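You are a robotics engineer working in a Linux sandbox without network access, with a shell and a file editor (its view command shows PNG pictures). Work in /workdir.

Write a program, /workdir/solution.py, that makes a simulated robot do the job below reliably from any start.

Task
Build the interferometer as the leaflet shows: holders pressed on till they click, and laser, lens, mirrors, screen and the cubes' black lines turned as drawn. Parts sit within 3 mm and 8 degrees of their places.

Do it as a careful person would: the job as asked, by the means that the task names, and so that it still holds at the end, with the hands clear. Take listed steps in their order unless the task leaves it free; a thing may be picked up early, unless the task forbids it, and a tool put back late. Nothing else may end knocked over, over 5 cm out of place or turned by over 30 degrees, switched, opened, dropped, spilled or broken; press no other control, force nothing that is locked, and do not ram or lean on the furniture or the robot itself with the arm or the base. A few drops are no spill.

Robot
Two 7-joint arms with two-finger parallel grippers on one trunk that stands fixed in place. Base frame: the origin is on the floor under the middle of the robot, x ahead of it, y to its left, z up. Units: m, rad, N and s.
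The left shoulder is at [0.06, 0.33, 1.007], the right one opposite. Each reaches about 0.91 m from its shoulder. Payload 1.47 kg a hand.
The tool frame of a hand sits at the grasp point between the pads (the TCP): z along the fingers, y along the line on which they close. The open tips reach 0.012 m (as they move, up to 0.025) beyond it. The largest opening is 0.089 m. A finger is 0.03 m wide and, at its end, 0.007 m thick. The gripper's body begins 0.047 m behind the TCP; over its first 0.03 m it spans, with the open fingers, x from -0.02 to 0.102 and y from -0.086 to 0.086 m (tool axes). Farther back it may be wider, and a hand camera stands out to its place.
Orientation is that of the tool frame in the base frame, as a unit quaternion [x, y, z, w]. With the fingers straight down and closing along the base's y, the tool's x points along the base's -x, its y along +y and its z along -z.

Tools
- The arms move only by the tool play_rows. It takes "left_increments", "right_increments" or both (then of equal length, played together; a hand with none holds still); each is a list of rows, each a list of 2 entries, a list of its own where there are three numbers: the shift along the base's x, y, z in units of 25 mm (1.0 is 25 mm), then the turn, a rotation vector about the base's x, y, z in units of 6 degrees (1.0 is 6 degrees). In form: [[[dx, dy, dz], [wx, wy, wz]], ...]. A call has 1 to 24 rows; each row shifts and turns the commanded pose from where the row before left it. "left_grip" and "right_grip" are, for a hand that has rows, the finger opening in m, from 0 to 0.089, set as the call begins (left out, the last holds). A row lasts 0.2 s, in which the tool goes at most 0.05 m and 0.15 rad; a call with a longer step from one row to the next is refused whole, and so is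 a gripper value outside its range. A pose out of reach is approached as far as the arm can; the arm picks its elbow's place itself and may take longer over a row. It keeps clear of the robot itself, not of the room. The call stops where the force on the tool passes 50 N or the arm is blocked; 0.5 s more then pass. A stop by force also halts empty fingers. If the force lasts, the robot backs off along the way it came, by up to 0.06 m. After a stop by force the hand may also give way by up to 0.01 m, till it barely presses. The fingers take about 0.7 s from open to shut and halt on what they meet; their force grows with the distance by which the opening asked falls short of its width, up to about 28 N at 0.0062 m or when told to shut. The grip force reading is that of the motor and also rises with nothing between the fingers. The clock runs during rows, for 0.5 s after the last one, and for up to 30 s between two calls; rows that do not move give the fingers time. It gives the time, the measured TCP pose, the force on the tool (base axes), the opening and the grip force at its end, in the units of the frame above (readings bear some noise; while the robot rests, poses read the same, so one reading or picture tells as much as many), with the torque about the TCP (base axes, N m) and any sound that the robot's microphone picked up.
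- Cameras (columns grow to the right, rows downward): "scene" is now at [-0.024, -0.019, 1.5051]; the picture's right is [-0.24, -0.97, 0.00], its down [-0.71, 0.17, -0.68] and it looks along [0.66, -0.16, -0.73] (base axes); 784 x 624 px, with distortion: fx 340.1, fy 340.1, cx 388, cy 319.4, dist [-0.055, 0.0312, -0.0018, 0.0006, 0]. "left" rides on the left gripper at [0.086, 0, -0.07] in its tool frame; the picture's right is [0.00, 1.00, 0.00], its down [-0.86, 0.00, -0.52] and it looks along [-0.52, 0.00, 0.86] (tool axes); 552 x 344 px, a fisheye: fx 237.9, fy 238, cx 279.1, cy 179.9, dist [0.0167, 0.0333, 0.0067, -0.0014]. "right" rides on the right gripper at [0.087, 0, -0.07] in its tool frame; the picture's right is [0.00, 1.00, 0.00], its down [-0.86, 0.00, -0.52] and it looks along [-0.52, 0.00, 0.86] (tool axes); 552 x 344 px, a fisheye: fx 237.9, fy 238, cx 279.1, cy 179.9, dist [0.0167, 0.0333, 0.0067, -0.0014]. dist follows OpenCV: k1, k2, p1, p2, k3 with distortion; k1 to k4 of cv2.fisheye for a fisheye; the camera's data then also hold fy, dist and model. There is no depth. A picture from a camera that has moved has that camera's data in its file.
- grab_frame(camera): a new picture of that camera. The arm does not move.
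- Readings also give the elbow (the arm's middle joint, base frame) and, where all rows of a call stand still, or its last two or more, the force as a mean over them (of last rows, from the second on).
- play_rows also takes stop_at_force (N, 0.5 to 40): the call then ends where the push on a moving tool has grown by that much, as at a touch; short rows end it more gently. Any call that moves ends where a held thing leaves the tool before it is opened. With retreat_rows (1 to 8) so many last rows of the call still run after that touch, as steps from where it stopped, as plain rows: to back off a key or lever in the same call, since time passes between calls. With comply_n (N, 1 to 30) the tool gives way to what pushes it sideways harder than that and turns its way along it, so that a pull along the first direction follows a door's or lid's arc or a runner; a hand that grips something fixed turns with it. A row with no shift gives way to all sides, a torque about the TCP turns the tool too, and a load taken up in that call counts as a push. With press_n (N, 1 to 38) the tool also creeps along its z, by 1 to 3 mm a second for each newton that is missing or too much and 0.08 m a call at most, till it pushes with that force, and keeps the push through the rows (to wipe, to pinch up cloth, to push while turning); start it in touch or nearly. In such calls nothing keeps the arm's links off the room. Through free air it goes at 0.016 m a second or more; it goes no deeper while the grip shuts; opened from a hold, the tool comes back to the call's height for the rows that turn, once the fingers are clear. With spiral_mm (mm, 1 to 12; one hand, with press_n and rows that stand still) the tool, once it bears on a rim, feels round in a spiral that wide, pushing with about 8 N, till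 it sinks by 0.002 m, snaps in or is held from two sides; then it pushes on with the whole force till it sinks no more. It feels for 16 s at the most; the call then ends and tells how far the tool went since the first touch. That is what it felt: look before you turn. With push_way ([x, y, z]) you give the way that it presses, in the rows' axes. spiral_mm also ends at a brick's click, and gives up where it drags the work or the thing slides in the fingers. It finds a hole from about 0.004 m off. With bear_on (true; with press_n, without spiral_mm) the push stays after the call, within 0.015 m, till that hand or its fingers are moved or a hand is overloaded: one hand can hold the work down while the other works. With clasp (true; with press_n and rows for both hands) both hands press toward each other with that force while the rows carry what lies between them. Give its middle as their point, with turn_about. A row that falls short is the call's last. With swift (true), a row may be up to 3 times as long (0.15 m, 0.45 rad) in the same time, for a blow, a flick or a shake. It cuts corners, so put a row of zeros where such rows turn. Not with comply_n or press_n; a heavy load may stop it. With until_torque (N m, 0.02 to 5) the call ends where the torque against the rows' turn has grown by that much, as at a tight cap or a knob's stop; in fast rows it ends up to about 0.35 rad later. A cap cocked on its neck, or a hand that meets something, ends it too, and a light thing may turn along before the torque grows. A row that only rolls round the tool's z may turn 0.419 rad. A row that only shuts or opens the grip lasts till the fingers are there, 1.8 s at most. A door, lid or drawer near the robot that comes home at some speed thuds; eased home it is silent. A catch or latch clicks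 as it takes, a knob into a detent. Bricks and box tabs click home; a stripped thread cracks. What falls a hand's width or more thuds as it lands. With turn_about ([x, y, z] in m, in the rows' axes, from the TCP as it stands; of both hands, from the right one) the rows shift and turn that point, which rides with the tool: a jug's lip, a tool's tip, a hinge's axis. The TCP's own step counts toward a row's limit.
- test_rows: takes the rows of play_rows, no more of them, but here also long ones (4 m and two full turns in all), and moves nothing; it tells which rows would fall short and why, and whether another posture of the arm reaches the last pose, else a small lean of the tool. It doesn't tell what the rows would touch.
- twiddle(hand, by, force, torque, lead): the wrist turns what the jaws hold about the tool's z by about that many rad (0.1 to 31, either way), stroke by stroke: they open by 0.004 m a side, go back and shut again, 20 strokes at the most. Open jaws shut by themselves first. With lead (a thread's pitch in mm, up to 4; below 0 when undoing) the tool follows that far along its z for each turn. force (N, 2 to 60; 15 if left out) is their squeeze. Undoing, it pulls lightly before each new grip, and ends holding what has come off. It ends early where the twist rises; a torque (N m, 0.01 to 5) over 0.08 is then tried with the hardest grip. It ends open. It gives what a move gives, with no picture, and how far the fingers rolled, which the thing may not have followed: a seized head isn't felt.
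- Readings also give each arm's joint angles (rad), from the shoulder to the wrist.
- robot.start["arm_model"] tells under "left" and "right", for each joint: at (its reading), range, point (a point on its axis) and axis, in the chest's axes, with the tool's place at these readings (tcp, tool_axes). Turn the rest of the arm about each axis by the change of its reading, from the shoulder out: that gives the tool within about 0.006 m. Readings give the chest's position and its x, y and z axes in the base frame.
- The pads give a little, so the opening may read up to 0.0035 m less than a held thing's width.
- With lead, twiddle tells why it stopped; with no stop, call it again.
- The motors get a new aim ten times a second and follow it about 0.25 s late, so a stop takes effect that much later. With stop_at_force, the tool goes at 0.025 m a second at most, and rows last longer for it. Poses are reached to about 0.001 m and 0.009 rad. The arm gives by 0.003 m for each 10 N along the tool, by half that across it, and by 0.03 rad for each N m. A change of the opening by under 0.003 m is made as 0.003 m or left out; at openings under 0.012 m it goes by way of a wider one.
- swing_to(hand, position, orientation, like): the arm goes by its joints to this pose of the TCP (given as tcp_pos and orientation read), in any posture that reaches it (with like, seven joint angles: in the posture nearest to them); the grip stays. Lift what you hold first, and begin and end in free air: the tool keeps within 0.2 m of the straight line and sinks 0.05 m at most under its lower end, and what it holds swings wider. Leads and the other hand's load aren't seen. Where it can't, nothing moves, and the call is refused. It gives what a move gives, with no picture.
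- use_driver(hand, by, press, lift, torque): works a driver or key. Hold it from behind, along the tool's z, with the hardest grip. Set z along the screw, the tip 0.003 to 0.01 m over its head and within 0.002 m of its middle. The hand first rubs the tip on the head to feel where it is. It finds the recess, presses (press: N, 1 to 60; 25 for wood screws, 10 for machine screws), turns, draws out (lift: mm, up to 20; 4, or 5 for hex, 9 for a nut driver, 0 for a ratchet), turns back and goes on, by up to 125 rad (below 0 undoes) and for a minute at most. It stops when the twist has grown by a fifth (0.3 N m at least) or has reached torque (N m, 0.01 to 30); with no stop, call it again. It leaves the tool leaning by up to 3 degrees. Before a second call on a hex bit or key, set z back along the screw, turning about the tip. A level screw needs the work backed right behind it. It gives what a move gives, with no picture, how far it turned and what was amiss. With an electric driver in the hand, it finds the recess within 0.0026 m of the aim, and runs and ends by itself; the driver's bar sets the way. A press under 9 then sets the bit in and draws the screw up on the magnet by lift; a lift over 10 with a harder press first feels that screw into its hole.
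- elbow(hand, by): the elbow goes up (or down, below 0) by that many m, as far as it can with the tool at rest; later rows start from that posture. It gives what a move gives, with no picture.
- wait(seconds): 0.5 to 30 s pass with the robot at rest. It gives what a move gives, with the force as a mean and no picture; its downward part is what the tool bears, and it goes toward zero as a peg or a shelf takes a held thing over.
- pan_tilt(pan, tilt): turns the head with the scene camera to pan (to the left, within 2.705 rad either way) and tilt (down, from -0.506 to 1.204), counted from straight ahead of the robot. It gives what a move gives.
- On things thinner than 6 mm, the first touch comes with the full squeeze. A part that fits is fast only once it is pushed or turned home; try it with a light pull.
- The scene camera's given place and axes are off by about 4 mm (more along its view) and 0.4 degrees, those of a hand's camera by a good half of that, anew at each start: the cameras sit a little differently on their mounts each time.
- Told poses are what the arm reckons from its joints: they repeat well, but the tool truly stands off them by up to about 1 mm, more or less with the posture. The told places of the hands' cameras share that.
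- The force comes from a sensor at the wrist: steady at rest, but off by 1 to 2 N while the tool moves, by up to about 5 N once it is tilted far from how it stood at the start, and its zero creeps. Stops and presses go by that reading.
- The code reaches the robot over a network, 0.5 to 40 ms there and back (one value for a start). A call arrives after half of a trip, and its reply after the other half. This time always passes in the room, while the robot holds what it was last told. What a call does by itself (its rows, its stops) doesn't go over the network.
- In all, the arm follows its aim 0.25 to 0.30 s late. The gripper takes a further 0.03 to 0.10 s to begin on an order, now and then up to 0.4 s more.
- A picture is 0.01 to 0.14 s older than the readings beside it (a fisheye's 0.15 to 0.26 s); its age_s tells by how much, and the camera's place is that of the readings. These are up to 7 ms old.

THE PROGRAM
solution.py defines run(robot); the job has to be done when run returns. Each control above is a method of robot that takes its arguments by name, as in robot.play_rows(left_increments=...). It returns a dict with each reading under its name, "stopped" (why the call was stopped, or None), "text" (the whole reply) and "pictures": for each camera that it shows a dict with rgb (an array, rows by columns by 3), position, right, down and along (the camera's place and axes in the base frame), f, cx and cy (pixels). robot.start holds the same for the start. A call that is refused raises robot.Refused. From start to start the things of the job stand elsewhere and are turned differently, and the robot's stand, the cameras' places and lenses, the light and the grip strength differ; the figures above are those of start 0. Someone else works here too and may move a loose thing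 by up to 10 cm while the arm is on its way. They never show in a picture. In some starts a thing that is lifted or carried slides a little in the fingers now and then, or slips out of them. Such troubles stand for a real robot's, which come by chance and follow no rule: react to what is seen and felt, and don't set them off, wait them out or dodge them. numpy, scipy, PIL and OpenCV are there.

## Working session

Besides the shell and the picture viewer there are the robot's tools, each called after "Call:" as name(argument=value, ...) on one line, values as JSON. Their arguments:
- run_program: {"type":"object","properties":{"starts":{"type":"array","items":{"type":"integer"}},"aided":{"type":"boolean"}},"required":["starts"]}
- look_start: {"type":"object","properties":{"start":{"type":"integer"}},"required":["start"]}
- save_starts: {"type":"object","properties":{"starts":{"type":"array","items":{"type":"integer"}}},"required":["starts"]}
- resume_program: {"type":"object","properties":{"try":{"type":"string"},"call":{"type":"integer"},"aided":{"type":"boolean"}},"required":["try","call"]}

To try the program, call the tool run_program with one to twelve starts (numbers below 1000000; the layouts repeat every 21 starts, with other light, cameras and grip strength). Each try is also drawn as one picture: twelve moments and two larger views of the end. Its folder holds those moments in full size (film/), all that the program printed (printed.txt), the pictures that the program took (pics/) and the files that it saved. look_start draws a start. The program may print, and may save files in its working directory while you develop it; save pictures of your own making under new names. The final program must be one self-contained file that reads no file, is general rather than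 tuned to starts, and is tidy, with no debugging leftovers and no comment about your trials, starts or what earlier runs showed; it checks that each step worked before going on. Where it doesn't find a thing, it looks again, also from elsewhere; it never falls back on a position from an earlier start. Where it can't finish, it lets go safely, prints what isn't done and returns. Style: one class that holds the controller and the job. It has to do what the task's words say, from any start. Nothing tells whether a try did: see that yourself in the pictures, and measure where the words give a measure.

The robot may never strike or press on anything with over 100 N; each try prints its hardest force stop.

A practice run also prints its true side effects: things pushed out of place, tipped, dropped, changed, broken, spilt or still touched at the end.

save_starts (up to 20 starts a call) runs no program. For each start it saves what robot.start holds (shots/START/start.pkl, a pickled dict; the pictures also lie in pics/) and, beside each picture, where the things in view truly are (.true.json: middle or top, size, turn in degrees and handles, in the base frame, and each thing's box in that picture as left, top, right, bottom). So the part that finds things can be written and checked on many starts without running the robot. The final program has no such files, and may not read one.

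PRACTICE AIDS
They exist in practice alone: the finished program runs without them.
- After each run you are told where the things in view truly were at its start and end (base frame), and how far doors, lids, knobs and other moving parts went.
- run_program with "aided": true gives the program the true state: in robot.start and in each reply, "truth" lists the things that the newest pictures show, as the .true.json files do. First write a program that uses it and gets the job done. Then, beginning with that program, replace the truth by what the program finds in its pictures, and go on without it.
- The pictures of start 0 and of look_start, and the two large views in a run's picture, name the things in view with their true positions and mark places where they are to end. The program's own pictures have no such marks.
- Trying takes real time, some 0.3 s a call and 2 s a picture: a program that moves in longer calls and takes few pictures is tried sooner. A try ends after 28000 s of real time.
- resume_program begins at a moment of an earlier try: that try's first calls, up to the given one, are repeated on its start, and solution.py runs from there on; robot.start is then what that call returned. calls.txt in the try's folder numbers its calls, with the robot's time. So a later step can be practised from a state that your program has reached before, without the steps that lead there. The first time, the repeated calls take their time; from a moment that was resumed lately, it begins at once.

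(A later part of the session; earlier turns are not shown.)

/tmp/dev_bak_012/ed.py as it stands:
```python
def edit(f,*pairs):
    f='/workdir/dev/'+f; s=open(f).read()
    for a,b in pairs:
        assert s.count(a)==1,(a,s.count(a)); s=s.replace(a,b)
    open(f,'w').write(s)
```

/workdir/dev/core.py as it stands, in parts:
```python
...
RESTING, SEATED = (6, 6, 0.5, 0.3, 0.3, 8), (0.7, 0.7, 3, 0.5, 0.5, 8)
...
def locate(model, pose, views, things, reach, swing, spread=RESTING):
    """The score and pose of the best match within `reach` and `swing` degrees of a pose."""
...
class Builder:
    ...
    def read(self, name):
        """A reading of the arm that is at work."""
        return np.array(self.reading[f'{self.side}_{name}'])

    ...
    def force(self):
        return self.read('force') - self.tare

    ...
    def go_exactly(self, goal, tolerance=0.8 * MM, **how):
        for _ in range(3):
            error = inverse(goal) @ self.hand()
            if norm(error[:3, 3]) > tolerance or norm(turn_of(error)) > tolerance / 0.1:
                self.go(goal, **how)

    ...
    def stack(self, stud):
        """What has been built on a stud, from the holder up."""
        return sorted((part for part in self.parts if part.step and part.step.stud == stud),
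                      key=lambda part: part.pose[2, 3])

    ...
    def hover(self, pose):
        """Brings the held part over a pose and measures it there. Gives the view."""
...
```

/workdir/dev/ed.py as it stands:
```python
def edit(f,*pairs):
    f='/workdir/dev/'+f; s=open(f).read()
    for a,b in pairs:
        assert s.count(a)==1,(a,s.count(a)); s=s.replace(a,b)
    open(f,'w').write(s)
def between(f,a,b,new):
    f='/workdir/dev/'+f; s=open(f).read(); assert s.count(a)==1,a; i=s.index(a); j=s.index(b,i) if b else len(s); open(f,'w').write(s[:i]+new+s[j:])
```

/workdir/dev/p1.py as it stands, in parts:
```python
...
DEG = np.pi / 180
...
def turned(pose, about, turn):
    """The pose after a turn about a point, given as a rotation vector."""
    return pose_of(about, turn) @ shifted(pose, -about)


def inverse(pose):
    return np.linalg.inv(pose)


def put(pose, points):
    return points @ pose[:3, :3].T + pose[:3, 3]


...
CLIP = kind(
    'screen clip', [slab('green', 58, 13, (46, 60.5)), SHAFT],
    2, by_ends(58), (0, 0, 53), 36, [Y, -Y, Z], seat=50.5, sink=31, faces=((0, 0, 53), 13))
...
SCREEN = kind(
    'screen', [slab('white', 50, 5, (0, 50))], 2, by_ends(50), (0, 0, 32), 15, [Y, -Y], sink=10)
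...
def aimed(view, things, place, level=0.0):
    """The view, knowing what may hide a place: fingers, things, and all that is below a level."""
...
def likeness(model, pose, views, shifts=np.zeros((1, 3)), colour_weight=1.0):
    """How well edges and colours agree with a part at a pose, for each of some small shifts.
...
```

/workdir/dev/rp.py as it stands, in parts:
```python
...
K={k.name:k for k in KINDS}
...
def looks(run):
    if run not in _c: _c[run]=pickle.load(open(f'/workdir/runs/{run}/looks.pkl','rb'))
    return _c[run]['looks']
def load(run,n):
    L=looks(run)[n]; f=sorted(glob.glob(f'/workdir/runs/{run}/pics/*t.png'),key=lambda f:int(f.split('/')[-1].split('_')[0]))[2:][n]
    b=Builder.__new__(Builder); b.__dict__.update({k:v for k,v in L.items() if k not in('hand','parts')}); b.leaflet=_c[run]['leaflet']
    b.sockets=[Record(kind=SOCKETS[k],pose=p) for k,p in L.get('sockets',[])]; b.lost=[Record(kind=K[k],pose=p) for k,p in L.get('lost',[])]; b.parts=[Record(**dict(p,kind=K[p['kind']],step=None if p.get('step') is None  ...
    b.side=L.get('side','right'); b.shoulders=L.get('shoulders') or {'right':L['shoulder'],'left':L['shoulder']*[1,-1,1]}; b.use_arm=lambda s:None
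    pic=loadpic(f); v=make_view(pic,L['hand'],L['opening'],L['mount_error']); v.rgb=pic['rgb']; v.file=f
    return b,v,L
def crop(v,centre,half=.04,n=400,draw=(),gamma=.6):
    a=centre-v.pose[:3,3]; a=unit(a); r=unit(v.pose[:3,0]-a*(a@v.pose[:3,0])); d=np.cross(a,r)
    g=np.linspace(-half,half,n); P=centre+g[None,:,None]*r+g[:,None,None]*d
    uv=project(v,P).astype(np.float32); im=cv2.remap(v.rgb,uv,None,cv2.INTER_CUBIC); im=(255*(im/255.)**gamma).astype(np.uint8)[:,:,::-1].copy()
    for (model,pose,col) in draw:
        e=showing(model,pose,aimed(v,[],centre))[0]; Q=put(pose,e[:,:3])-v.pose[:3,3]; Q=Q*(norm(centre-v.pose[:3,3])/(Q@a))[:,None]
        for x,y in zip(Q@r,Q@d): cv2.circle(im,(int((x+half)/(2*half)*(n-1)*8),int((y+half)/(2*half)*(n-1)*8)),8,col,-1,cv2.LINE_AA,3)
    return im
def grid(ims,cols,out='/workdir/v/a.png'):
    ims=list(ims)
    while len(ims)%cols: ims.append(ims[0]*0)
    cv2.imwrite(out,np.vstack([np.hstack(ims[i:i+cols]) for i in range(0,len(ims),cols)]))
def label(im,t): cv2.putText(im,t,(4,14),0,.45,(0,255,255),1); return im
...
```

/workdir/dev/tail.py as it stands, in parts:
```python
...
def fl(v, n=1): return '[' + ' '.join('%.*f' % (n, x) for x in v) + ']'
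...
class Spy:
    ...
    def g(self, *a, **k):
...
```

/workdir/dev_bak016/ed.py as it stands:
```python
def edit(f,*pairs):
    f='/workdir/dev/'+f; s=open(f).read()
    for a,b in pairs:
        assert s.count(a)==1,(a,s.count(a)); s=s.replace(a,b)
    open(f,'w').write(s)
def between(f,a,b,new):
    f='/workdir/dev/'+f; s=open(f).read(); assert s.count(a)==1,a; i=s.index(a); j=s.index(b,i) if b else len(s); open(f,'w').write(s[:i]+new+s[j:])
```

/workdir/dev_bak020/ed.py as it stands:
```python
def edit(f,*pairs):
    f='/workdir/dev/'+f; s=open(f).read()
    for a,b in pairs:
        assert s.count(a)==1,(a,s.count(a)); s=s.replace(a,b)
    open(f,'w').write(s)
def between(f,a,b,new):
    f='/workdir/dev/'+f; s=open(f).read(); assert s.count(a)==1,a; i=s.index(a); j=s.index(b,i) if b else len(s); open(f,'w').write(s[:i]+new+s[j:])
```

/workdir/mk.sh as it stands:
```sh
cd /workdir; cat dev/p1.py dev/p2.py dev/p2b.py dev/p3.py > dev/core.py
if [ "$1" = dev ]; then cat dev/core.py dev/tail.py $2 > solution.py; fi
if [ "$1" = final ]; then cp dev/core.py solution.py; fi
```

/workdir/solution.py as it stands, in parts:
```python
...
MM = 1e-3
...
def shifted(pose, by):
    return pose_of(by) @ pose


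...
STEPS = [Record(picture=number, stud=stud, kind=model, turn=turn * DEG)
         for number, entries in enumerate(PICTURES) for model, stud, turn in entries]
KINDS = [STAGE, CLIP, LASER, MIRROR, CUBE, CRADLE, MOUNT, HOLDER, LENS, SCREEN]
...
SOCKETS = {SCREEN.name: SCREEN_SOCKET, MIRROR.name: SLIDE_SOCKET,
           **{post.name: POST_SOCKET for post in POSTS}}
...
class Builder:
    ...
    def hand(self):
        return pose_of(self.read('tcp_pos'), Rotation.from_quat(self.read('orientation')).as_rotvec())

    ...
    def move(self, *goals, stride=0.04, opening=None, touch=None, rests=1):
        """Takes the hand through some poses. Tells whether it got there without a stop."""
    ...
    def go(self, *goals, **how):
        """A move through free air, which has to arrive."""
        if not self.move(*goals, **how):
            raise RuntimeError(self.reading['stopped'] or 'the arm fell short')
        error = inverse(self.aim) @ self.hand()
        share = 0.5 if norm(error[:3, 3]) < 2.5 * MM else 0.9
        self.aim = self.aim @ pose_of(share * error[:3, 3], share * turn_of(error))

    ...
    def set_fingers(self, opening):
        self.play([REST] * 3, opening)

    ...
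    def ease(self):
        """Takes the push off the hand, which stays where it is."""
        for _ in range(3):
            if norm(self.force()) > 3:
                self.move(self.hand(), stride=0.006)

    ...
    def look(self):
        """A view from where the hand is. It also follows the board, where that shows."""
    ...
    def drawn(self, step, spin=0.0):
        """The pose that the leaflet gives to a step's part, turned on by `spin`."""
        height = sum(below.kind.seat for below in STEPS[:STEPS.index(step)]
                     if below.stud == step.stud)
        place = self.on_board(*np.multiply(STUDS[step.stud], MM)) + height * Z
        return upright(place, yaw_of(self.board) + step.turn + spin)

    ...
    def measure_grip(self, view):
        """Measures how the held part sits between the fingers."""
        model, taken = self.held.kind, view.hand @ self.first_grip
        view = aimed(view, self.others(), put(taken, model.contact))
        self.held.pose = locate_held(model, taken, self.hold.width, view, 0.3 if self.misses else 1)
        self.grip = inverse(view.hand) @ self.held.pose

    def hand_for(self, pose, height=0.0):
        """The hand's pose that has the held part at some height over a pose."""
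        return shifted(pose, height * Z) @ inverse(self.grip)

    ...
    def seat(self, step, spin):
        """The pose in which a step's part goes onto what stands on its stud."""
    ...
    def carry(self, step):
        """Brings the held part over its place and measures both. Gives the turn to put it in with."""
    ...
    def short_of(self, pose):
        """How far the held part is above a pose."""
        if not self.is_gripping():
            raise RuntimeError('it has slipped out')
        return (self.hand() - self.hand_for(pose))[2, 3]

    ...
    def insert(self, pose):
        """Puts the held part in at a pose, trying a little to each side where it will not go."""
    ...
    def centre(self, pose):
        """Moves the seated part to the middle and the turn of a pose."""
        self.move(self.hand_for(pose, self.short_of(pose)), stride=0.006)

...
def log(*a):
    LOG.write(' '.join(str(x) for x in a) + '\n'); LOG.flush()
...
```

View /workdir/v/a.png

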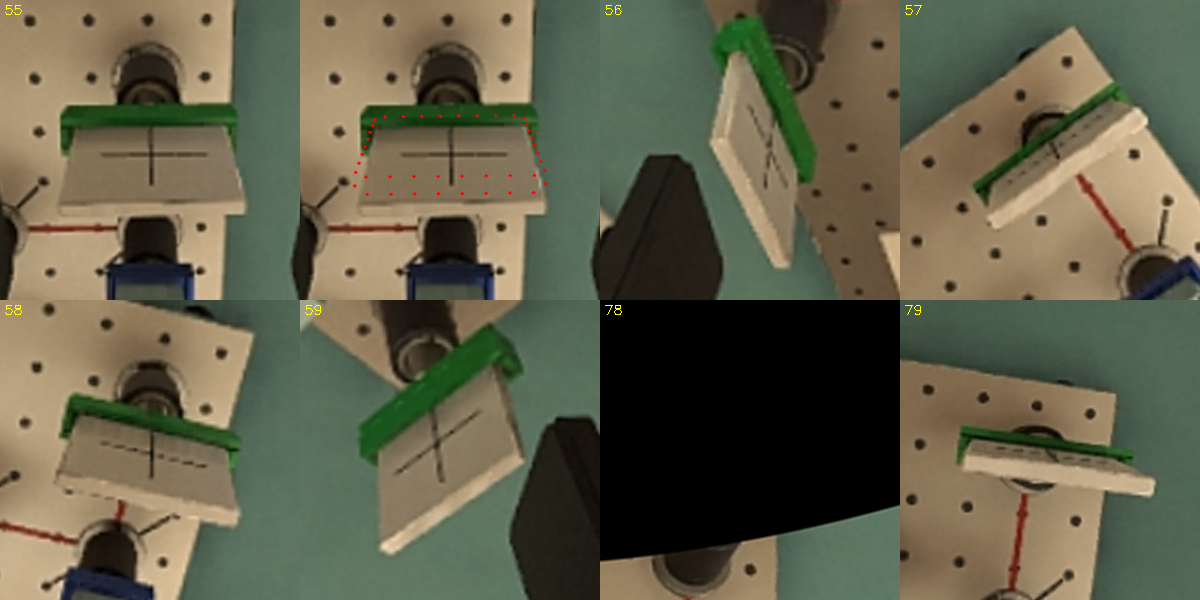

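```bash
cd /workdir && awk '/^== screen@screen/{c++} /^== /{p=($0 ~ /screen@screen/ && (c<=3||c==6))} p' runs/020_start64/log.txt | awk '/^- take/{q=1} /^- check/{q=0} /^== /{print} q' | grep -v "^- \|board" | cut -c1-110 | head -70
```

```text
== screen@screen
  #283 t516 12 [774.6 -516.2 785.1] e [0.4 -1.1 -53.0] F [-0.6 0.1 0.0] M [0.03 -0.08 -0.01] w64.0 T Q [-13 57
  #284 t518 3 [774.6 -516.1 785.3] e [0.6 -0.2 0.2] F [-0.5 0.1 0.2] M [0.05 -0.06 -0.02] w50.0  Q [-13 57 -5 
  #285 t522 18 [800.5 -273.2 905.4] e [26.5 242.7 120.3] F [-0.4 0.0 -0.1] M [0.05 -0.06 -0.01] w50.0  Q [11 5
  #286 look 54
    grip change [0.2 -0.4 -0.7] contact [-0.0 -0.0 0.2]
    locate screen clip 0.76 (-0.0 0.1 0.0 | 0.1 -0.0 0.1)
  #287 t524 5 [799.6 -274.0 874.5] e [-0.8 -0.7 -30.8] F [-0.7 0.1 -0.3] M [0.03 -0.11 -0.02] w50.0  Q [11 50 
  #288 t526 6 [800.2 -273.7 860.3] e [0.7 0.3 -14.0] F [-0.7 0.0 0.2] M [0.07 -0.06 -0.01] w50.0 T Q [11 51 -1
  #289 t527 2 [801.2 -273.9 860.6] e [1.0 -0.2 0.3] F [-1.2 0.2 0.4] M [0.07 -0.06 0.00] w50.0  Q [11 52 -11 6
  #290 t528 3 [801.2 -273.9 860.6] e [-0.0 -0.2 0.3] F [-0.6 -0.2 0.0] M [0.06 -0.08 0.00] w64.0  Q [11 52 -11
  #291 t531 8 [801.4 -273.9 913.6] e [0.2 -0.2 53.3] F [-0.4 0.0 -0.1] M [0.05 -0.06 -0.02] w64.0  Q [11 49 -1
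  #292 look 55
== screen@screen
  #312 t596 12 [795.4 -274.8 859.1] e [-0.4 -0.6 -53.8] F [-0.6 -0.1 0.1] M [0.06 -0.07 -0.01] w64.0 T Q [11 5
  #313 t597 2 [795.5 -274.8 859.5] e [-0.5 -1.0 -0.3] F [-0.6 -0.2 0.1] M [0.07 -0.07 0.00] w64.0  Q [11 50 -1
  #314 t598 2 [795.9 -273.7 859.5] e [0.1 0.6 -0.2] F [-0.6 0.0 0.0] M [0.05 -0.09 0.00] w64.0  Q [11 50 -11 6
  #315 t599 3 [795.9 -273.8 859.7] e [-0.1 -0.1 0.0] F [-0.7 -0.3 0.4] M [0.04 -0.10 0.00] w50.0  Q [11 50 -11
  #316 t601 7 [796.1 -274.3 904.5] e [0.1 -0.6 44.8] F [-0.6 -0.1 -0.3] M [0.06 -0.10 -0.01] w50.0  Q [9 58 -1
  #317 look 65
    grip change [0.0 -0.1 -0.1] contact [-0.3 -0.0 -0.0]
    locate screen clip 0.68 (0.0 1.1 -0.0 | 0.1 -0.0 -0.1)
  #318 t604 5 [799.5 -272.9 873.8] e [3.2 1.1 -30.8] F [-0.4 -0.2 -0.1] M [0.07 -0.06 0.00] w50.0  Q [9 59 -10
  #319 t605 6 [799.6 -273.2 860.0] e [0.1 -0.1 -13.8] F [-0.5 -0.3 0.6] M [0.04 -0.09 0.00] w50.0 T Q [9 60 -1
  #320 t606 2 [800.8 -273.2 860.1] e [1.2 0.0 0.1] F [-0.5 -0.1 0.1] M [0.07 -0.06 0.00] w50.0  Q [9 60 -10 45
  #321 t608 3 [800.8 -273.2 860.1] e [-0.5 -0.1 0.1] F [-0.4 -0.2 0.1] M [0.07 -0.07 0.00] w64.0  Q [9 60 -10 
  #322 t610 8 [795.4 -273.6 912.0] e [-5.9 -0.5 52.0] F [-0.5 -0.3 -0.1] M [0.07 -0.08 0.00] w64.0  Q [8 57 -1
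  #323 look 66
== screen@screen
  #384 t752 12 [795.8 -272.8 860.6] e [-0.2 0.3 -52.9] F [-0.7 0.0 -0.2] M [0.05 -0.10 -0.01] w63.6 T Q [7 50 
  #385 t753 3 [795.8 -272.8 860.9] e [-0.2 0.8 0.7] F [-0.8 0.2 0.4] M [0.06 -0.12 -0.01] w50.0  Q [7 50 -3 65
  #386 t755 9 [793.2 -273.8 905.3] e [-2.8 -0.2 45.1] F [-0.7 0.1 -0.3] M [0.02 -0.12 -0.02] w50.0  Q [6 57 -3
  #387 look 89
    grip change [0.1 -0.3 -0.3] contact [-0.2 -0.0 0.1]
    locate screen clip 0.73 (0.5 0.9 -0.1 | 0.1 -0.0 0.1)
  #388 t758 5 [800.1 -273.9 874.5] e [6.7 0.1 -30.7] F [-0.7 0.1 -0.2] M [0.02 -0.12 -0.02] w50.0  Q [6 61 -3 
  #389 t759 6 [800.5 -272.7 861.2] e [0.6 1.1 -13.2] F [-0.7 0.2 0.3] M [0.04 -0.11 -0.01] w50.0 T Q [6 61 -3 
  #390 t760 2 [801.1 -273.9 861.1] e [0.6 -1.2 -0.1] F [-0.8 0.4 0.3] M [0.03 -0.11 -0.01] w50.0  Q [6 60 -3 4
  #391 t762 3 [801.1 -273.9 861.2] e [-0.3 -0.4 0.0] F [-0.6 0.1 -0.2] M [0.03 -0.10 -0.01] w64.0  Q [6 60 -3 
  #392 t764 8 [794.0 -274.7 910.8] e [-7.4 -1.2 49.6] F [-0.6 0.1 -0.2] M [0.02 -0.12 -0.02] w64.0  Q [6 56 -3
  #393 look 90
== screen@screen
  #760 t2538 12 [796.4 -274.7 860.0] e [0.2 -1.1 -53.3] F [-0.2 -0.4 0.3] M [0.08 -0.04 -0.01] w64.0 T Q [-3 5
  #761 t2540 3 [796.3 -274.9 860.3] e [0.0 -0.5 -0.0] F [-0.2 -0.7 1.0] M [0.08 -0.04 -0.02] w50.0  Q [-3 51 1
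  #762 t2542 9 [799.6 -273.5 904.4] e [3.3 0.9 44.1] F [-0.3 -0.4 0.2] M [0.07 -0.06 -0.01] w50.0  Q [-1 55 13
  #763 look 272
    grip change [0.3 0.9 -0.9] contact [0.6 -0.0 0.3]
    locate screen clip 0.70 (0.2 0.7 -0.4 | -0.1 -0.0 0.1)
  #764 t2544 5 [798.9 -274.1 873.7] e [-0.7 -0.5 -30.8] F [-0.3 -0.5 0.3] M [0.09 -0.05 0.00] w50.0  Q [-1 56 
  #765 t2546 6 [799.5 -275.0 860.3] e [0.6 -1.0 -13.4] F [-0.3 -0.4 0.9] M [0.10 -0.05 0.00] w50.0 T Q [-1 57 
  #766 t2547 2 [800.5 -274.1 860.3] e [1.0 0.9 0.0] F [-0.8 -0.8 1.1] M [0.01 -0.04 -0.01] w50.0  Q [-1 57 12 
  #767 t2548 3 [800.5 -273.9 860.3] e [-0.2 -0.2 -0.0] F [-0.2 -0.6 0.4] M [0.09 -0.05 0.00] w64.0  Q [-1 57 1
  #768 t2550 8 [800.3 -273.0 911.3] e [-0.4 0.7 51.0] F [-0.1 -0.6 0.3] M [0.10 -0.05 -0.01] w64.0  Q [-0 56 1
  #769 look 273
```

```bash
cd /workdir && export OMP_NUM_THREADS=1 OPENBLAS_NUM_THREADS=1 && cat > dev/t63.py <<'E'
from rp import *
run='020_start64'; ims=[]
for n in (53,54,64,65,88,89,271,272):
    b,v,L=load(run,n); p=[p for p in b.parts if p.kind is SCREEN][0]; g=p.pose if not b.held else L['hand']@b.grip
    print(n,g[:3,2].round(2))
    ims.append(label(crop(v,put(g,SCREEN.middle),.045,300,[(SCREEN,g,(0,0,255))],gamma=1),str(n)))
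grid(ims,4)
E
python3 dev/t63.py
```

```text
53 [-0.  0.  1.]
54 [-0. -0.  1.]
64 [-0.11 -0.01  0.99]
65 [-0.  0.  1.]
88 [-0.12 -0.01  0.99]
89 [-0. -0.  1.]
271 [-0.07  0.    1.  ]
272 [-0.  0.  1.]
```

View /workdir/v/a.png

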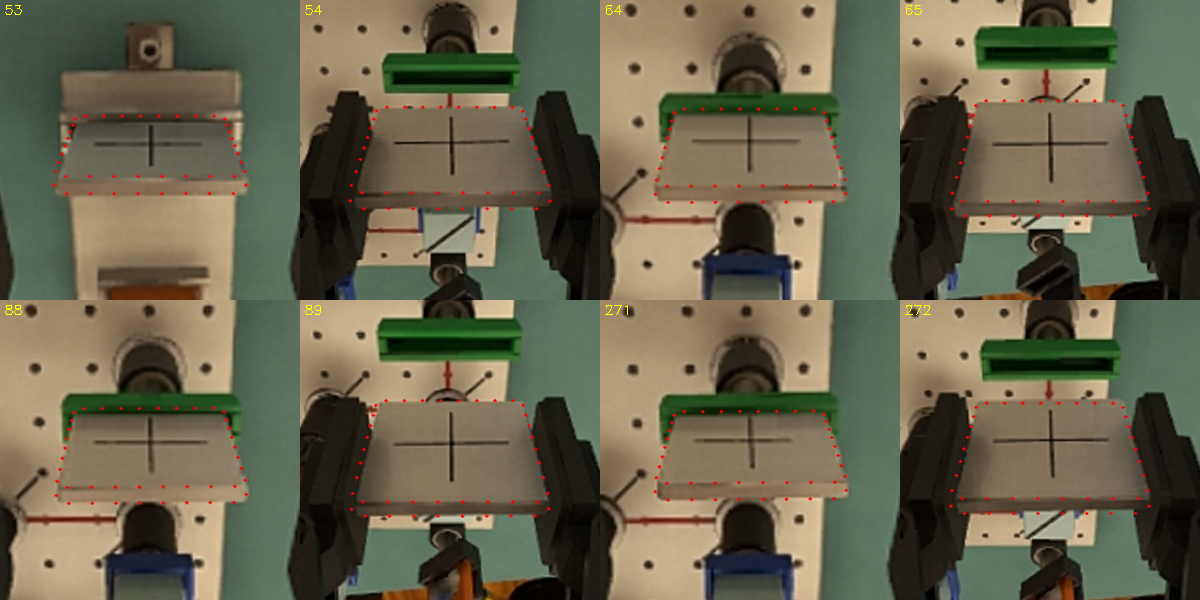

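```bash
cd /workdir && export OMP_NUM_THREADS=1 OPENBLAS_NUM_THREADS=1 && python3 - <<'E'
import json
d=json.load(open('shots/0/pics/000_right.true.json')); d=d if isinstance(d,list) else d.get('things',d)
print([t for t in d if 'screen' in str(t)][:2])
E
ls dev/h_*; sed -n 280,292p runs/020_start64/calls.txt | cut -c1-140; cat dev/h_res*.py 2>/dev/null | head -30
```

```text
[{'name': 'screen clip', 'centre': [0.584, 0.074, 0.775], 'size': [0.058, 0.013, 0.06], 'yaw': -92.0, 'tilt': 0, 'foot_top_z': [0.745, 0.805], 'box': [489, 226, 513, 247]}, {'name': 'viewing screen', 'centre': [0.709, -0.587, 0.77], 'size': [0.05, 0.005, 0.05], 'yaw': -92.0, 'tilt': 0, 'foot_top_z': [0.745, 0.795], 'box': [188, 277, 218, 296]}]
dev/h_drop.py
dev/h_few.py
dev/h_post.py
dev/h_slip.py
280 508.3 s grab_frame
281 513.1 s play_rows
282 513.1 s grab_frame
283 516.5 s play_rows
284 517.8 s play_rows
285 522.0 s play_rows
286 522.0 s grab_frame
287 524.5 s play_rows
288 526.1 s play_rows
289 527.1 s play_rows
290 528.5 s play_rows
291 530.6 s play_rows
292 530.6 s grab_frame
```

```bash
cd /workdir && export OMP_NUM_THREADS=1 OPENBLAS_NUM_THREADS=1 && cat > dev/t64.py <<'E'
from rp import *
import os
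for r in sorted(glob.glob('/workdir/runs/01[0-6]_*')):
    run=r.split('/')[-1]
    try: Ls=looks(run)
    except Exception as e: continue
    T=[L['truth'] for L in Ls if L.get('truth')]
    if not T: continue
    T=max(T[-4:],key=len)
    print(run,[(t['name'][:8],t['tilt']) for t in T if t.get('tilt') and t['centre'][2]>.79], sum(t['name'] in('mirror slide','viewing screen') and t['centre'][2]>.83 for t in T))
E
python3 dev/t64.py
cat > dev/h_lean.py <<'E'

def restore(b, run, n):
    D = pickle.loads(STATE); L = D['look']; K = {k.name: k for k in KINDS}
    b.__dict__.update({k: v for k, v in L.items() if k in vars(b) and k != 'parts'}); b.leaflet = D['leaflet']
    b.sockets = [Record(kind=SOCKETS[k], pose=p) for k, p in L['sockets']]; b.lost = []
    b.parts = [Record(**dict(p, kind=K[p['kind']], step=None if p['step'] is None else STEPS[p['step']])) for p in L['parts']]
    b.held = next((p for p in b.parts if p.held), None)
def truth_of(b, tag):
    b.look(); T = {t['name']: t for t in b.robot.truth}
    log('TRUTH', tag, *[(n[:8], T[n]['centre'], T[n]['tilt'], T[n]['foot_top_z']) for n in ('viewing screen', 'screen clip') if n in T])
def harness(b):
    restore(b, None, None); step = [s for s in STEPS if s.kind is SCREEN][0]; part = b.held
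    spin = b.carry(step); b.insert(b.seat(step, spin)); truth_of(b, 'in')
    b.centre(b.drawn(step, spin)); truth_of(b, 'centred')
    b.ease(); b.set_fingers(b.hold.opening); truth_of(b, 'open')
    g = b.drawn(step, spin); h0 = b.hand()
    for dy, dz, first in [(0, 0, 0), (0, .5, 0), (0, 1, 0), (-1, 0, 0), (1, 0, 0), (0, 0, 3), (0, -1, 0), (0, -1, 3), (-1, -1, 0), (1, -1, 0), (-2, 0, 0), (2, 0, 0), (0, 0, 0)]:
        b.set_fingers(b.hold.width - 0.01)
        b.go(shifted(h0, 0.03 * Z)); b.first_grip = b.grip; b.misses = 1; b.measure_grip(b.look()); b.go(b.hand_for(g, 0.03), rests=3); truth_of(b, 'held')
        b.insert(b.seat(step, spin))
        b.move(shifted(b.hand_for(g, b.short_of(g) + dz * MM), dy * MM * b.board[:3, 1]), stride=0.006)
        if first: b.set_fingers(b.hold.width + first * MM)
        b.set_fingers(b.hold.opening); h0 = b.hand(); truth_of(b, (dy, dz, first))
E
cat > dev/mkstate.py <<'E'
import sys,pickle
sys.path.insert(0,'/workdir/dev')
D=pickle.load(open(f'/workdir/runs/{sys.argv[1]}/looks.pkl','rb')); L=D['looks'][int(sys.argv[2])]
open('/workdir/solution.py','a').write('STATE = %r\n'%pickle.dumps(dict(look=L,leaflet=D['leaflet']))); print('call',L['call'])
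E
sh mk.sh dev dev/h_lean.py; python3 dev/mkstate.py 020_start64 54
```

```text
010_start21 [] 0
010_start26 [] 0
010_start30 [] 0
011_start21 [('laser cr', 1), ('kinemati', 1), ('screen c', 1), ('laser mo', 1), ('mirror s', 1), ('viewing ', 1)] 3
011_start26 [('lens pos', 3)] 0
012_start26 [('kinemati', 1)] 0
012_start33 [] 0
012_start34 [] 0
012_start35 [('kinemati', 1), ('kinemati', 2), ('cube tab', 1), ('beam spl', 1), ('viewing ', 4)] 1
014_start21 [('kinemati', 1), ('cube tab', 1), ('beam spl', 1), ('mirror s', 1)] 3
014_start26 [('laser cr', 3)] 0
014_start30 [('laser cr', 1), ('kinemati', 2), ('kinemati', 1), ('laser mo', 1), ('mirror s', 2), ('mirror s', 1)] 3
014_start33 [] 0
014_start34 [('kinemati', 1), ('kinemati', 1), ('mirror s', 1), ('mirror s', 1)] 3
014_start35 [('cube tab', 1), ('beam spl', 1)] 3
014_start36 [] 3
014_start37 [('kinemati', 2), ('kinemati', 2), ('mirror s', 2), ('mirror s', 2), ('viewing ', 4)] 3
015_start26 [] 0
016_start38 [('kinemati', 1), ('kinemati', 2), ('mirror s', 155), ('mirror s', 2)] 3
016_start39 [('kinemati', 1), ('cube tab', 1), ('beam spl', 1)] 1
016_start40 [('kinemati', 1)] 1
016_start42 [('kinemati', 1)] 1
016_start43 [('kinemati', 2), ('kinemati', 2), ('mirror s', 2)] 2
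016_start44 [] 1
016_start45 [] 1
016_start46 [('kinemati', 1)] 1
call 286
```

Call:
resume_program(try="020_start64", call=285, aided=true)

```text
start 64: the program ran to its end; ended at 555 s after 34 calls; force stops 0; side effects: none; picture: runs/027_start64/film.png
truly, at the start (base frame, m): breadboard middle [0.734, -0.159, 0.752], turned -93.0 degrees; laser cradle middle [0.707, 0.138, 0.773], turned -84.0 degrees; lens post middle [0.717, 0.048, 0.785], turned -84.0 degrees; cube table middle [0.573, 0.033, 0.773], turned -84.0 degrees; kinematic mount middle [0.655, 0.042, 0.783], turned -84.0 degrees; kinematic mount middle [0.646, 0.131, 0.783], turned -84.0 degrees; cube table middle [0.788, 0.055, 0.773], turned -84.0 degrees; screen clip middle [0.564, 0.123, 0.775], turned -84.0 degrees; laser module middle [0.569, -0.284, 0.752], turned -95.0 degrees; beam splitter cube middle [0.551, -0.099, 0.752], turned -56.0 degrees; mirror slide middle [0.646, -0.529, 0.763], turned -84.0 degrees; beam splitter cube middle [0.569, -0.211, 0.752], turned -94.0 degrees; mirror slide middle [0.711, -0.522, 0.763], turned -84.0 degrees; viewing screen middle [0.776, -0.516, 0.77], turned -84.0 degrees; click-on post holder middle [0.628, -0.373, 0.761], turned -111.0 degrees; click-on post holder middle [0.688, -0.363, 0.761], turned -84.0 degrees
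truly, at the end (base frame, m): breadboard middle [0.734, -0.159, 0.752], turned -93.0 degrees; laser cradle middle [0.663, -0.043, 0.797], turned -92.0 degrees; lens post middle [0.659, -0.117, 0.809], turned -3.0 degrees; cube table middle [0.656, -0.192, 0.797], turned -3.0 degrees; kinematic mount middle [0.646, -0.274, 0.807], turned 133.0 degrees; kinematic mount middle [0.737, -0.19, 0.807], turned -47.0 degrees; cube table middle [0.728, -0.271, 0.797], turned -2.0 degrees; screen clip middle [0.802, -0.274, 0.799], turned -93.0 degrees; laser module middle [0.663, -0.047, 0.832], turned -92.0 degrees; beam splitter cube middle [0.728, -0.271, 0.832], turned -92.0 degrees; mirror slide middle [0.646, -0.529, 0.763], turned -84.0 degrees; beam splitter cube middle [0.656, -0.192, 0.832], turned -93.0 degrees; mirror slide middle [0.711, -0.522, 0.763], turned -84.0 degrees; viewing screen middle [0.76, -0.241, 0.759], turned -119.0 degrees; click-on post holder middle [0.659, -0.118, 0.778], turned -79.0 degrees; click-on post holder middle [0.653, -0.268, 0.778], turned -76.0 degrees

  File "solution.py", line 1780, in sink_in
    short = self.short_of(pose)
  File "solution.py", line 1748, in short_of
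    raise RuntimeError('it has slipped out')
RuntimeError: it has slipped out

real 115 s, cpu 4 s, calls 34
```

```bash
cd /workdir && grep -v "^- \|board\|look" runs/027_start64/log.txt | cut -c1-150 | sed 's/ M \[.*\] w/ w/; s/Q \[.*//' | head -44
```

```text
  #1 t523 4 [800.4 -273.3 905.4] e [-0.0 -0.0 0.1] F [-0.5 -0.1 -0.3] w50.0  
    grip change [0.1 -0.2 -0.5] contact [-0.2 -0.0 0.1]
    locate screen clip 0.76 (-0.1 0.2 0.1 | 0.1 0.0 0.1)
  #3 t525 5 [799.2 -272.8 873.2] e [-1.2 0.5 -32.1] F [-0.6 0.0 -0.2] w50.0  
  #4 t526 2 [798.9 -274.0 873.5] e [-0.3 -0.9 -0.0] F [-0.5 0.0 0.0] w50.0  
  #5 t527 2 [799.0 -273.7 873.8] e [-0.1 -0.0 0.1] F [-0.5 -0.1 -0.2] w50.0  
  #6 t529 6 [800.3 -273.4 860.4] e [1.2 0.1 -13.4] F [-0.5 0.1 0.2] w50.0 T 
TRUTH in ('viewing ', [0.802, -0.274, 0.845], 0, [0.82, 0.87]) ('screen c', [0.802, -0.274, 0.799], 0, [0.769, 0.829])
  #8 t530 2 [801.3 -273.6 860.5] e [1.0 -0.2 0.1] F [-1.3 0.1 0.7] w50.0  
TRUTH centred ('viewing ', [0.803, -0.275, 0.845], 0, [0.82, 0.87]) ('screen c', [0.802, -0.274, 0.799], 1, [0.769, 0.829])
  #10 t532 3 [801.3 -273.6 860.5] e [-0.2 -0.1 0.1] F [-0.7 0.0 0.1] w64.0  
TRUTH open ('viewing ', [0.799, -0.274, 0.845], 7, [0.82, 0.87]) ('screen c', [0.802, -0.274, 0.799], 1, [0.769, 0.829])
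  #12 t533 3 [801.3 -273.6 860.6] e [-0.2 -0.1 0.2] F [-0.7 -0.1 0.3] w50.0  
  #13 t534 2 [801.1 -273.8 890.9] e [-0.4 -0.3 30.5] F [-0.6 0.0 -0.4] w50.0  
    grip change [0.2 2.9 -0.4] contact [-0.0 -0.0 -1.4]
  #15 t536 4 [802.3 -273.8 888.5] e [1.1 -0.1 -2.2] F [-0.5 -0.2 -0.3] w50.0  
TRUTH held ('viewing ', [0.799, -0.275, 0.873], 5, [0.848, 0.898]) ('screen c', [0.802, -0.274, 0.799], 1, [0.769, 0.829])
  #17 t538 3 [800.3 -273.6 872.5] e [-1.9 0.0 -16.0] F [-0.7 -0.2 -0.1] w50.0  
  #18 t539 6 [800.7 -273.7 869.3] e [0.4 -0.1 -3.2] F [-0.5 -0.2 0.8] w50.0 T 
  #19 t540 3 [799.9 -273.6 869.4] e [-0.8 0.1 0.1] F [-0.5 -0.5 5.0] w50.0  
  #20 t541 3 [799.2 -273.8 869.1] e [-0.0 0.0 4.8] F [-0.1 -0.3 9.3] w50.0  
  #21 t542 3 [799.6 -273.8 869.1] e [1.9 0.2 9.8] F [-0.8 -0.5 14.0] w50.0  
  #22 t543 4 [799.4 -273.6 869.1] e [3.1 0.5 14.8] F [-0.4 0.0 0.5] w50.0  
    grip change [-0.1 -10.5 0.1] contact [-8.5 -0.1 38.5]
  #24 t545 3 [793.3 -272.9 869.0] e [-6.3 0.9 -0.1] F [-0.4 -0.1 0.1] w50.0  
  #25 t546 3 [793.2 -272.8 869.0] e [-0.4 0.3 -0.1] F [-0.4 -0.1 0.0] w64.0  
TRUTH (0, 0, 0) ('viewing ', [0.76, -0.241, 0.759], 90, [0.757, 0.762]) ('screen c', [0.802, -0.274, 0.799], 0, [0.769, 0.829])
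  #27 t548 3 [793.2 -272.8 869.0] e [-0.4 0.3 -0.1] F [-0.5 -0.1 0.1] w40.0  
  #28 t549 2 [792.9 -272.7 899.6] e [-0.7 0.4 30.5] F [-0.6 -0.1 -0.2] w40.0  
    grip change [-0.3 3.8 0.7] contact [-7.9 -0.0 16.6]
  #30 t551 5 [798.1 -273.4 945.9] e [5.1 -0.6 46.6] F [-0.6 -0.3 0.0] w40.0  
TRUTH held ('viewing ', [0.76, -0.241, 0.759], 90, [0.757, 0.762]) ('screen c', [0.802, -0.274, 0.799], 0, [0.769, 0.829])
  #32 t552 3 [796.8 -273.5 929.5] e [-1.6 -0.0 -16.4] F [-0.4 -0.2 0.0] w40.0  
  #33 t553 2 [796.8 -274.6 929.7] e [-0.1 -0.8 -0.1] F [-0.5 -0.3 0.1] w40.0  
  #34 t555 6 [797.5 -273.9 907.7] e [0.6 0.4 -22.2] F [-0.5 -0.2 0.1] w40.0 T 
Traceback (most recent call last):
  File "solution.py", line 2008, in run
    try: harness(b) if 'harness' in globals() else b.run()
         ~~~~~~~^^^
  File "solution.py", line 2031, in harness
    b.insert(b.seat(step, spin))
    ~~~~~~~~^^^^^^^^^^^^^^^^^^^^
  File "solution.py", line 1989, in g
    try: r = f(self, *a, **k)
```

```bash
cd /workdir && python3 - <<'E'
import sys; sys.path.insert(0,'dev')
from ed import *
between('h_lean.py','def truth_of',None,'''def truth_of(b):
    b.look(); T = {t['name']: t for t in b.robot.truth}
    return T['viewing screen'], T['screen clip']
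def harness(b):
    restore(b, None, None); step = [s for s in STEPS if s.kind is SCREEN][0]; part = b.held
    spin = b.carry(step); g = b.seat(step, spin); v = b.board[:3, 1]
    for dy, dz, first in [(0, 0, 0), (1, 0, 0), (1, 0, 3), (1, 1, 0), (-1, 0, 0), (0, 1, 0), (0, -1.5, 0), (-2, 0, 0), (2, 0, 0), (2, 0, 3), (2, 1, 0), (-2, 1, 0), (-2, 0, 3), (1, -1.5, 0), (-1, -1.5, 0), (2, -2, 0), (0, 0, 0)]:
        b.go_exactly(b.hand_for(g, 0.014), stride=0.01); b.move(b.aim, rests=3); b.tare = b.read('force')
        b.insert(g); f0 = b.force()
        b.move(shifted(b.hand_for(g, b.short_of(g) + dz * MM), dy * MM * v), stride=0.006, rests=3); f = b.force(); off = (b.hand() - b.hand_for(g))[:3, 3]
        if first: b.set_fingers(b.hold.width + first * MM)
        b.set_fingers(b.hold.opening); s, c = truth_of(b)
        d = (np.array(s['centre']) - c['centre']) @ v
        log('TRUTH', (dy, dz, first), 'in', fl([f0 @ v, f0[2]]), 'off', fl([off @ v / MM, off[2] / MM]), 'F', fl([f @ v, f[2]]), '->', s['tilt'], s['centre'][0], c['tilt'], c['centre'][0], 'after', fl(b.force()))
        pose = turned(g, g[:3, 3] + 0.005 * Z, np.cross(Z, v) * np.sign(d) * s['tilt'] * DEG)
        b.grip = b.first_grip = inverse(b.hand()) @ pose
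        b.set_fingers(b.hold.width - 0.01); b.go(shifted(b.aim, 0.03 * Z), b.hand_for(g, 0.035), rests=3)
''')
E
sh mk.sh dev dev/h_lean.py; python3 dev/mkstate.py 020_start64 54
```

```text
call 286
```

Call:
resume_program(try="020_start64", call=285, aided=true)

```text
start 64: the program ran to its end; ended at 648 s after 108 calls; force stops 0; side effects: mz screen is still touched; picture: runs/028_start64/film.png
truly, at the start (base frame, m): breadboard middle [0.734, -0.159, 0.752], turned -93.0 degrees; laser cradle middle [0.707, 0.138, 0.773], turned -84.0 degrees; lens post middle [0.717, 0.048, 0.785], turned -84.0 degrees; cube table middle [0.573, 0.033, 0.773], turned -84.0 degrees; kinematic mount middle [0.655, 0.042, 0.783], turned -84.0 degrees; kinematic mount middle [0.646, 0.131, 0.783], turned -84.0 degrees; cube table middle [0.788, 0.055, 0.773], turned -84.0 degrees; screen clip middle [0.564, 0.123, 0.775], turned -84.0 degrees; laser module middle [0.569, -0.284, 0.752], turned -95.0 degrees; beam splitter cube middle [0.551, -0.099, 0.752], turned -56.0 degrees; mirror slide middle [0.646, -0.529, 0.763], turned -84.0 degrees; beam splitter cube middle [0.569, -0.211, 0.752], turned -94.0 degrees; mirror slide middle [0.711, -0.522, 0.763], turned -84.0 degrees; viewing screen middle [0.776, -0.516, 0.77], turned -84.0 degrees; click-on post holder middle [0.628, -0.373, 0.761], turned -111.0 degrees; click-on post holder middle [0.688, -0.363, 0.761], turned -84.0 degrees
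truly, at the end (base frame, m): breadboard middle [0.734, -0.159, 0.752], turned -93.0 degrees; laser cradle middle [0.663, -0.043, 0.797], turned -92.0 degrees; lens post middle [0.659, -0.117, 0.809], turned -3.0 degrees; cube table middle [0.656, -0.192, 0.797], turned -3.0 degrees; kinematic mount middle [0.646, -0.274, 0.807], turned 133.0 degrees; kinematic mount middle [0.737, -0.19, 0.807], turned -47.0 degrees; cube table middle [0.728, -0.271, 0.797], turned -3.0 degrees; screen clip middle [0.802, -0.274, 0.799], turned -89.0 degrees; laser module middle [0.663, -0.047, 0.832], turned -92.0 degrees; beam splitter cube middle [0.728, -0.271, 0.832], turned -93.0 degrees; mirror slide middle [0.646, -0.529, 0.763], turned -84.0 degrees; beam splitter cube middle [0.656, -0.192, 0.832], turned -93.0 degrees; mirror slide middle [0.711, -0.522, 0.763], turned -84.0 degrees; viewing screen middle [0.797, -0.278, 0.854], turned -92.0 degrees; click-on post holder middle [0.659, -0.118, 0.778], turned -79.0 degrees; click-on post holder middle [0.653, -0.268, 0.778], turned -76.0 degrees
 line 1989, in g
    try: r = f(self, *a, **k)
             ~^^^^^^^^^^^^^^^
  File "solution.py", line 1799, in insert
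    raise RuntimeError('it does not go home')
RuntimeError: it does not go home

real 489 s, cpu 5 s, calls 108
```

```bash
cd /workdir && grep TRUTH $(ls -d runs/*_start64 | tail -1)/log.txt
```

```text
TRUTH (0, 0, 0) in [-0.1 0.5] off [-0.2 0.4] F [0.1 0.3] -> 1 0.801 1 0.802 after [-0.1 0.0 0.2]
TRUTH (1, 0, 0) in [-0.1 0.6] off [1.5 0.1] F [-0.2 0.0] -> 0 0.803 0 0.802 after [0.0 0.0 0.0]
TRUTH (1, 0, 3) in [-0.3 0.5] off [0.5 -0.5] F [-2.4 0.8] -> 4 0.801 0 0.802 after [0.1 0.1 0.2]
TRUTH (1, 1, 0) in [-0.3 0.4] off [0.6 1.4] F [-0.2 -0.1] -> 0 0.803 0 0.803 after [-0.2 0.0 0.1]
TRUTH (-1, 0, 0) in [-0.1 0.3] off [-1.7 0.0] F [0.4 0.4] -> 2 0.802 0 0.803 after [-0.1 -0.1 0.0]
TRUTH (0, 1, 0) in [0.1 0.2] off [0.0 1.3] F [0.1 0.0] -> 1 0.802 0 0.803 after [-0.1 0.1 0.1]
```

```bash
cd /workdir && grep -v "^- \|board\|look" runs/028_start64/log.txt | cut -c1-150 | sed 's/ M \[.*\] w/ w/; s/Q \[.*//' | tac | awk '/TRUTH/{exit} {print}' | tac | head -34; python3 - <<'E'
import sys; sys.path.insert(0,'dev')
from ed import *
between('h_lean.py','def truth_of',None,'''def harness(b):
    restore(b, None, None); step = [s for s in STEPS if s.kind is SCREEN][0]; part = b.held
    spin = b.carry(step); v = b.board[:3, 1]; clip = b.stack('screen')[-1]
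    for dy, dz in [(1.5, 0), (1.5, 1), (-1.5, 0), (-1.5, 1), (0, -1.5), (0, 0), (0, 1), (2.5, 1), (2.5, 0), (-2.5, 1), (-2.5, 0), (0, -1.5), (0, 0), (0, 1), (1.5, 0), (1.5, 1), (-1.5, 0), (-1.5, 1)]:
        g = b.seat(step, spin)
        b.go_exactly(b.hand_for(g, 0.014), stride=0.01); b.move(b.aim, rests=3); b.tare = b.read('force')
        b.insert(g); f0 = b.force()
        b.move(shifted(b.hand_for(g, b.short_of(g) + dz * MM), dy * MM * v), stride=0.006, rests=3); f = b.force(); off = (b.hand() - b.hand_for(g))[:3, 3]
        b.set_fingers(b.hold.opening); view = b.look(); T = {t['name']: t for t in b.robot.truth}; s, c = T['viewing screen'], T['screen clip']
        sight = aimed(view, [clip], g[:3, 3] + 0.025 * Z, g[2, 3] + 0.01)
        a = max(np.arange(-8, 8.1, 0.5), key=lambda a: likeness(SCREEN, turned(g, g[:3, 3] + 0.005 * Z, np.cross(Z, v) * a * DEG), [sight])[0])
        log('TRUTH', (dy, dz), 'in', fl([f0 @ v, f0[2]]), 'off', fl([off @ v / MM, off[2] / MM]), 'F', fl([f @ v, f[2]]), '->', s['tilt'], s['centre'][0], c['tilt'], c['centre'][0], 'seen', a)
        pose = turned(g, g[:3, 3] + 0.005 * Z, np.cross(Z, v) * np.sign(a) * s['tilt'] * DEG)
        pose = shifted(pose, v * 0.045 * (a - np.sign(a) * s['tilt']) * DEG)
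        b.go_exactly(pose @ b.hold.hand)
        b.grip = b.first_grip = inverse(b.hand()) @ pose
        b.set_fingers(b.hold.width - 0.01); b.go(shifted(b.aim, 0.03 * Z)); view = b.hover(g)
        clip.pose = locate(CLIP, clip.pose, [view], [part], 0.002, 10, SEATED)[1]
''')
E
sh mk.sh dev dev/h_lean.py; python3 dev/mkstate.py 020_start64 54
```

```text
  #58 t594 3 [804.3 -274.6 862.7] e [0.0 -0.8 0.1] F [-0.6 -0.1 0.2] w50.0  
  #59 t596 6 [794.1 -275.7 897.7] e [-10.2 -1.9 35.1] F [-0.5 -0.1 -0.1] w50.0  
  #60 t597 4 [798.7 -275.7 876.4] e [4.5 -0.2 -21.3] F [-0.4 -0.1 -0.1] w50.0  
  #61 t598 2 [798.7 -275.7 876.5] e [0.2 -0.3 -0.0] F [-0.4 -0.1 -0.1] w50.0  
  #62 t599 2 [798.1 -275.3 876.9] e [-0.4 0.1 0.3] F [-0.6 -0.2 -0.3] w50.0  
  #63 t600 4 [798.1 -275.2 876.8] e [-0.1 -0.0 0.0] F [-0.6 -0.2 -0.3] w50.0  
  #64 t601 2 [798.1 -275.3 876.8] e [-0.1 -0.1 0.0] F [-0.6 -0.2 -0.2] w50.0  
  #65 t602 2 [798.3 -274.8 876.4] e [0.1 0.4 -0.3] F [-0.6 -0.1 -0.1] w50.0  
  #66 t603 2 [798.3 -274.7 876.4] e [-0.0 0.2 -0.1] F [-0.5 -0.2 -0.1] w50.0  
  #67 t604 6 [799.5 -275.1 871.6] e [1.2 -0.2 -4.9] F [-0.4 -0.1 0.3] w50.0 T 
  #68 t606 3 [799.7 -275.1 871.6] e [0.2 0.0 0.0] F [-0.6 -0.2 4.9] w50.0  
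  #69 t607 3 [799.0 -275.0 871.6] e [1.0 0.2 5.0] F [-0.7 -0.7 9.8] w50.0  
  #70 t608 3 [798.2 -275.3 871.4] e [1.7 0.0 9.8] F [-0.7 -0.5 14.1] w50.0  
  #71 t609 4 [798.7 -274.7 871.6] e [3.7 0.8 15.0] F [-0.5 -0.3 0.3] w50.0  
    grip change [0.0 0.0 -0.1] contact [-0.5 0.0 2.9]
  #73 t611 3 [798.3 -274.6 879.0] e [0.1 0.7 7.6] F [-0.6 -0.3 -0.1] w50.0  
  #74 t612 2 [798.1 -275.7 880.5] e [0.2 -0.7 1.2] F [-0.5 0.0 -0.2] w50.0  
  #75 t613 2 [798.2 -275.7 879.1] e [0.4 -0.1 -0.9] F [-0.4 -0.2 -0.3] w50.0  
  #76 t614 6 [799.9 -274.7 871.3] e [2.0 0.9 -8.0] F [-0.6 -0.3 0.7] w50.0 T 
  #77 t615 3 [798.8 -275.4 871.6] e [-1.1 -0.7 0.3] F [-0.5 -0.5 5.0] w50.0  
  #78 t617 3 [798.4 -275.6 871.6] e [-0.0 -0.8 5.3] F [-0.4 -0.1 9.7] w50.0  
  #79 t618 3 [798.3 -275.5 871.6] e [1.4 -0.5 10.3] F [-1.0 -0.2 14.1] w50.0  
  #80 t619 4 [797.5 -275.6 871.3] e [2.0 -0.5 15.0] F [-0.6 -0.1 0.7] w50.0  
    grip change [0.0 -0.0 0.0] contact [0.2 0.0 -0.4]
  #82 t621 2 [797.2 -274.9 879.0] e [-1.1 0.6 7.4] F [-0.5 -0.1 -0.1] w50.0  
  #83 t622 2 [797.3 -275.0 879.0] e [-0.4 -0.2 -0.1] F [-0.5 -0.2 -0.2] w50.0  
  #84 t622 2 [798.6 -274.9 879.2] e [0.8 -0.0 0.1] F [-0.4 -0.2 -0.1] w50.0  
  #85 t624 6 [800.8 -274.6 871.6] e [2.4 0.2 -7.6] F [-0.7 -0.5 0.5] w50.0 T 
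  #86 t625 3 [800.0 -274.5 871.4] e [-0.8 0.1 -0.2] F [-0.3 -0.7 5.0] w50.0  
  #87 t626 3 [799.6 -274.7 871.4] e [0.3 0.1 4.8] F [0.1 -0.2 9.7] w50.0  
  #88 t627 3 [799.6 -274.6 871.4] e [1.8 0.3 9.8] F [-0.7 -0.5 14.3] w50.0  
  #89 t629 4 [799.3 -274.7 871.5] e [2.9 0.4 14.9] F [-0.6 -0.2 1.9] w50.0  
    grip change [-0.0 -0.3 0.0] contact [1.2 -0.0 -1.3]
  #91 t630 2 [798.9 -272.3 877.2] e [-0.7 2.3 5.8] F [-0.6 -0.1 -0.2] w50.0  
call 286
```

Call:
resume_program(try="020_start64", call=285, aided=true)

```text
start 64: the program ran to its end; ended at 773 s after 213 calls; force stops 0; side effects: mz screen is still touched; picture: runs/029_start64/film.png
truly, at the start (base frame, m): breadboard middle [0.734, -0.159, 0.752], turned -93.0 degrees; laser cradle middle [0.707, 0.138, 0.773], turned -84.0 degrees; lens post middle [0.717, 0.048, 0.785], turned -84.0 degrees; cube table middle [0.573, 0.033, 0.773], turned -84.0 degrees; kinematic mount middle [0.655, 0.042, 0.783], turned -84.0 degrees; kinematic mount middle [0.646, 0.131, 0.783], turned -84.0 degrees; cube table middle [0.788, 0.055, 0.773], turned -84.0 degrees; screen clip middle [0.564, 0.123, 0.775], turned -84.0 degrees; laser module middle [0.569, -0.284, 0.752], turned -95.0 degrees; beam splitter cube middle [0.551, -0.099, 0.752], turned -56.0 degrees; mirror slide middle [0.646, -0.529, 0.763], turned -84.0 degrees; beam splitter cube middle [0.569, -0.211, 0.752], turned -94.0 degrees; mirror slide middle [0.711, -0.522, 0.763], turned -84.0 degrees; viewing screen middle [0.776, -0.516, 0.77], turned -84.0 degrees; click-on post holder middle [0.628, -0.373, 0.761], turned -111.0 degrees; click-on post holder middle [0.688, -0.363, 0.761], turned -84.0 degrees
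truly, at the end (base frame, m): breadboard middle [0.734, -0.159, 0.752], turned -93.0 degrees; laser cradle middle [0.663, -0.043, 0.797], turned -92.0 degrees; lens post middle [0.659, -0.117, 0.809], turned -3.0 degrees; cube table middle [0.656, -0.192, 0.797], turned -3.0 degrees; kinematic mount middle [0.646, -0.274, 0.807], turned 133.0 degrees; kinematic mount middle [0.737, -0.19, 0.807], turned -47.0 degrees; cube table middle [0.728, -0.271, 0.797], turned -3.0 degrees; screen clip middle [0.803, -0.274, 0.799], turned -91.0 degrees; laser module middle [0.663, -0.047, 0.832], turned -92.0 degrees; beam splitter cube middle [0.728, -0.271, 0.832], turned -93.0 degrees; mirror slide middle [0.646, -0.529, 0.763], turned -84.0 degrees; beam splitter cube middle [0.656, -0.192, 0.832], turned -93.0 degrees; mirror slide middle [0.711, -0.522, 0.763], turned -84.0 degrees; viewing screen middle [0.802, -0.275, 0.889], turned -91.0 degrees; click-on post holder middle [0.659, -0.118, 0.778], turned -79.0 degrees; click-on post holder middle [0.653, -0.268, 0.778], turned -76.0 degrees
real 889 s, cpu 14 s, calls 213
```

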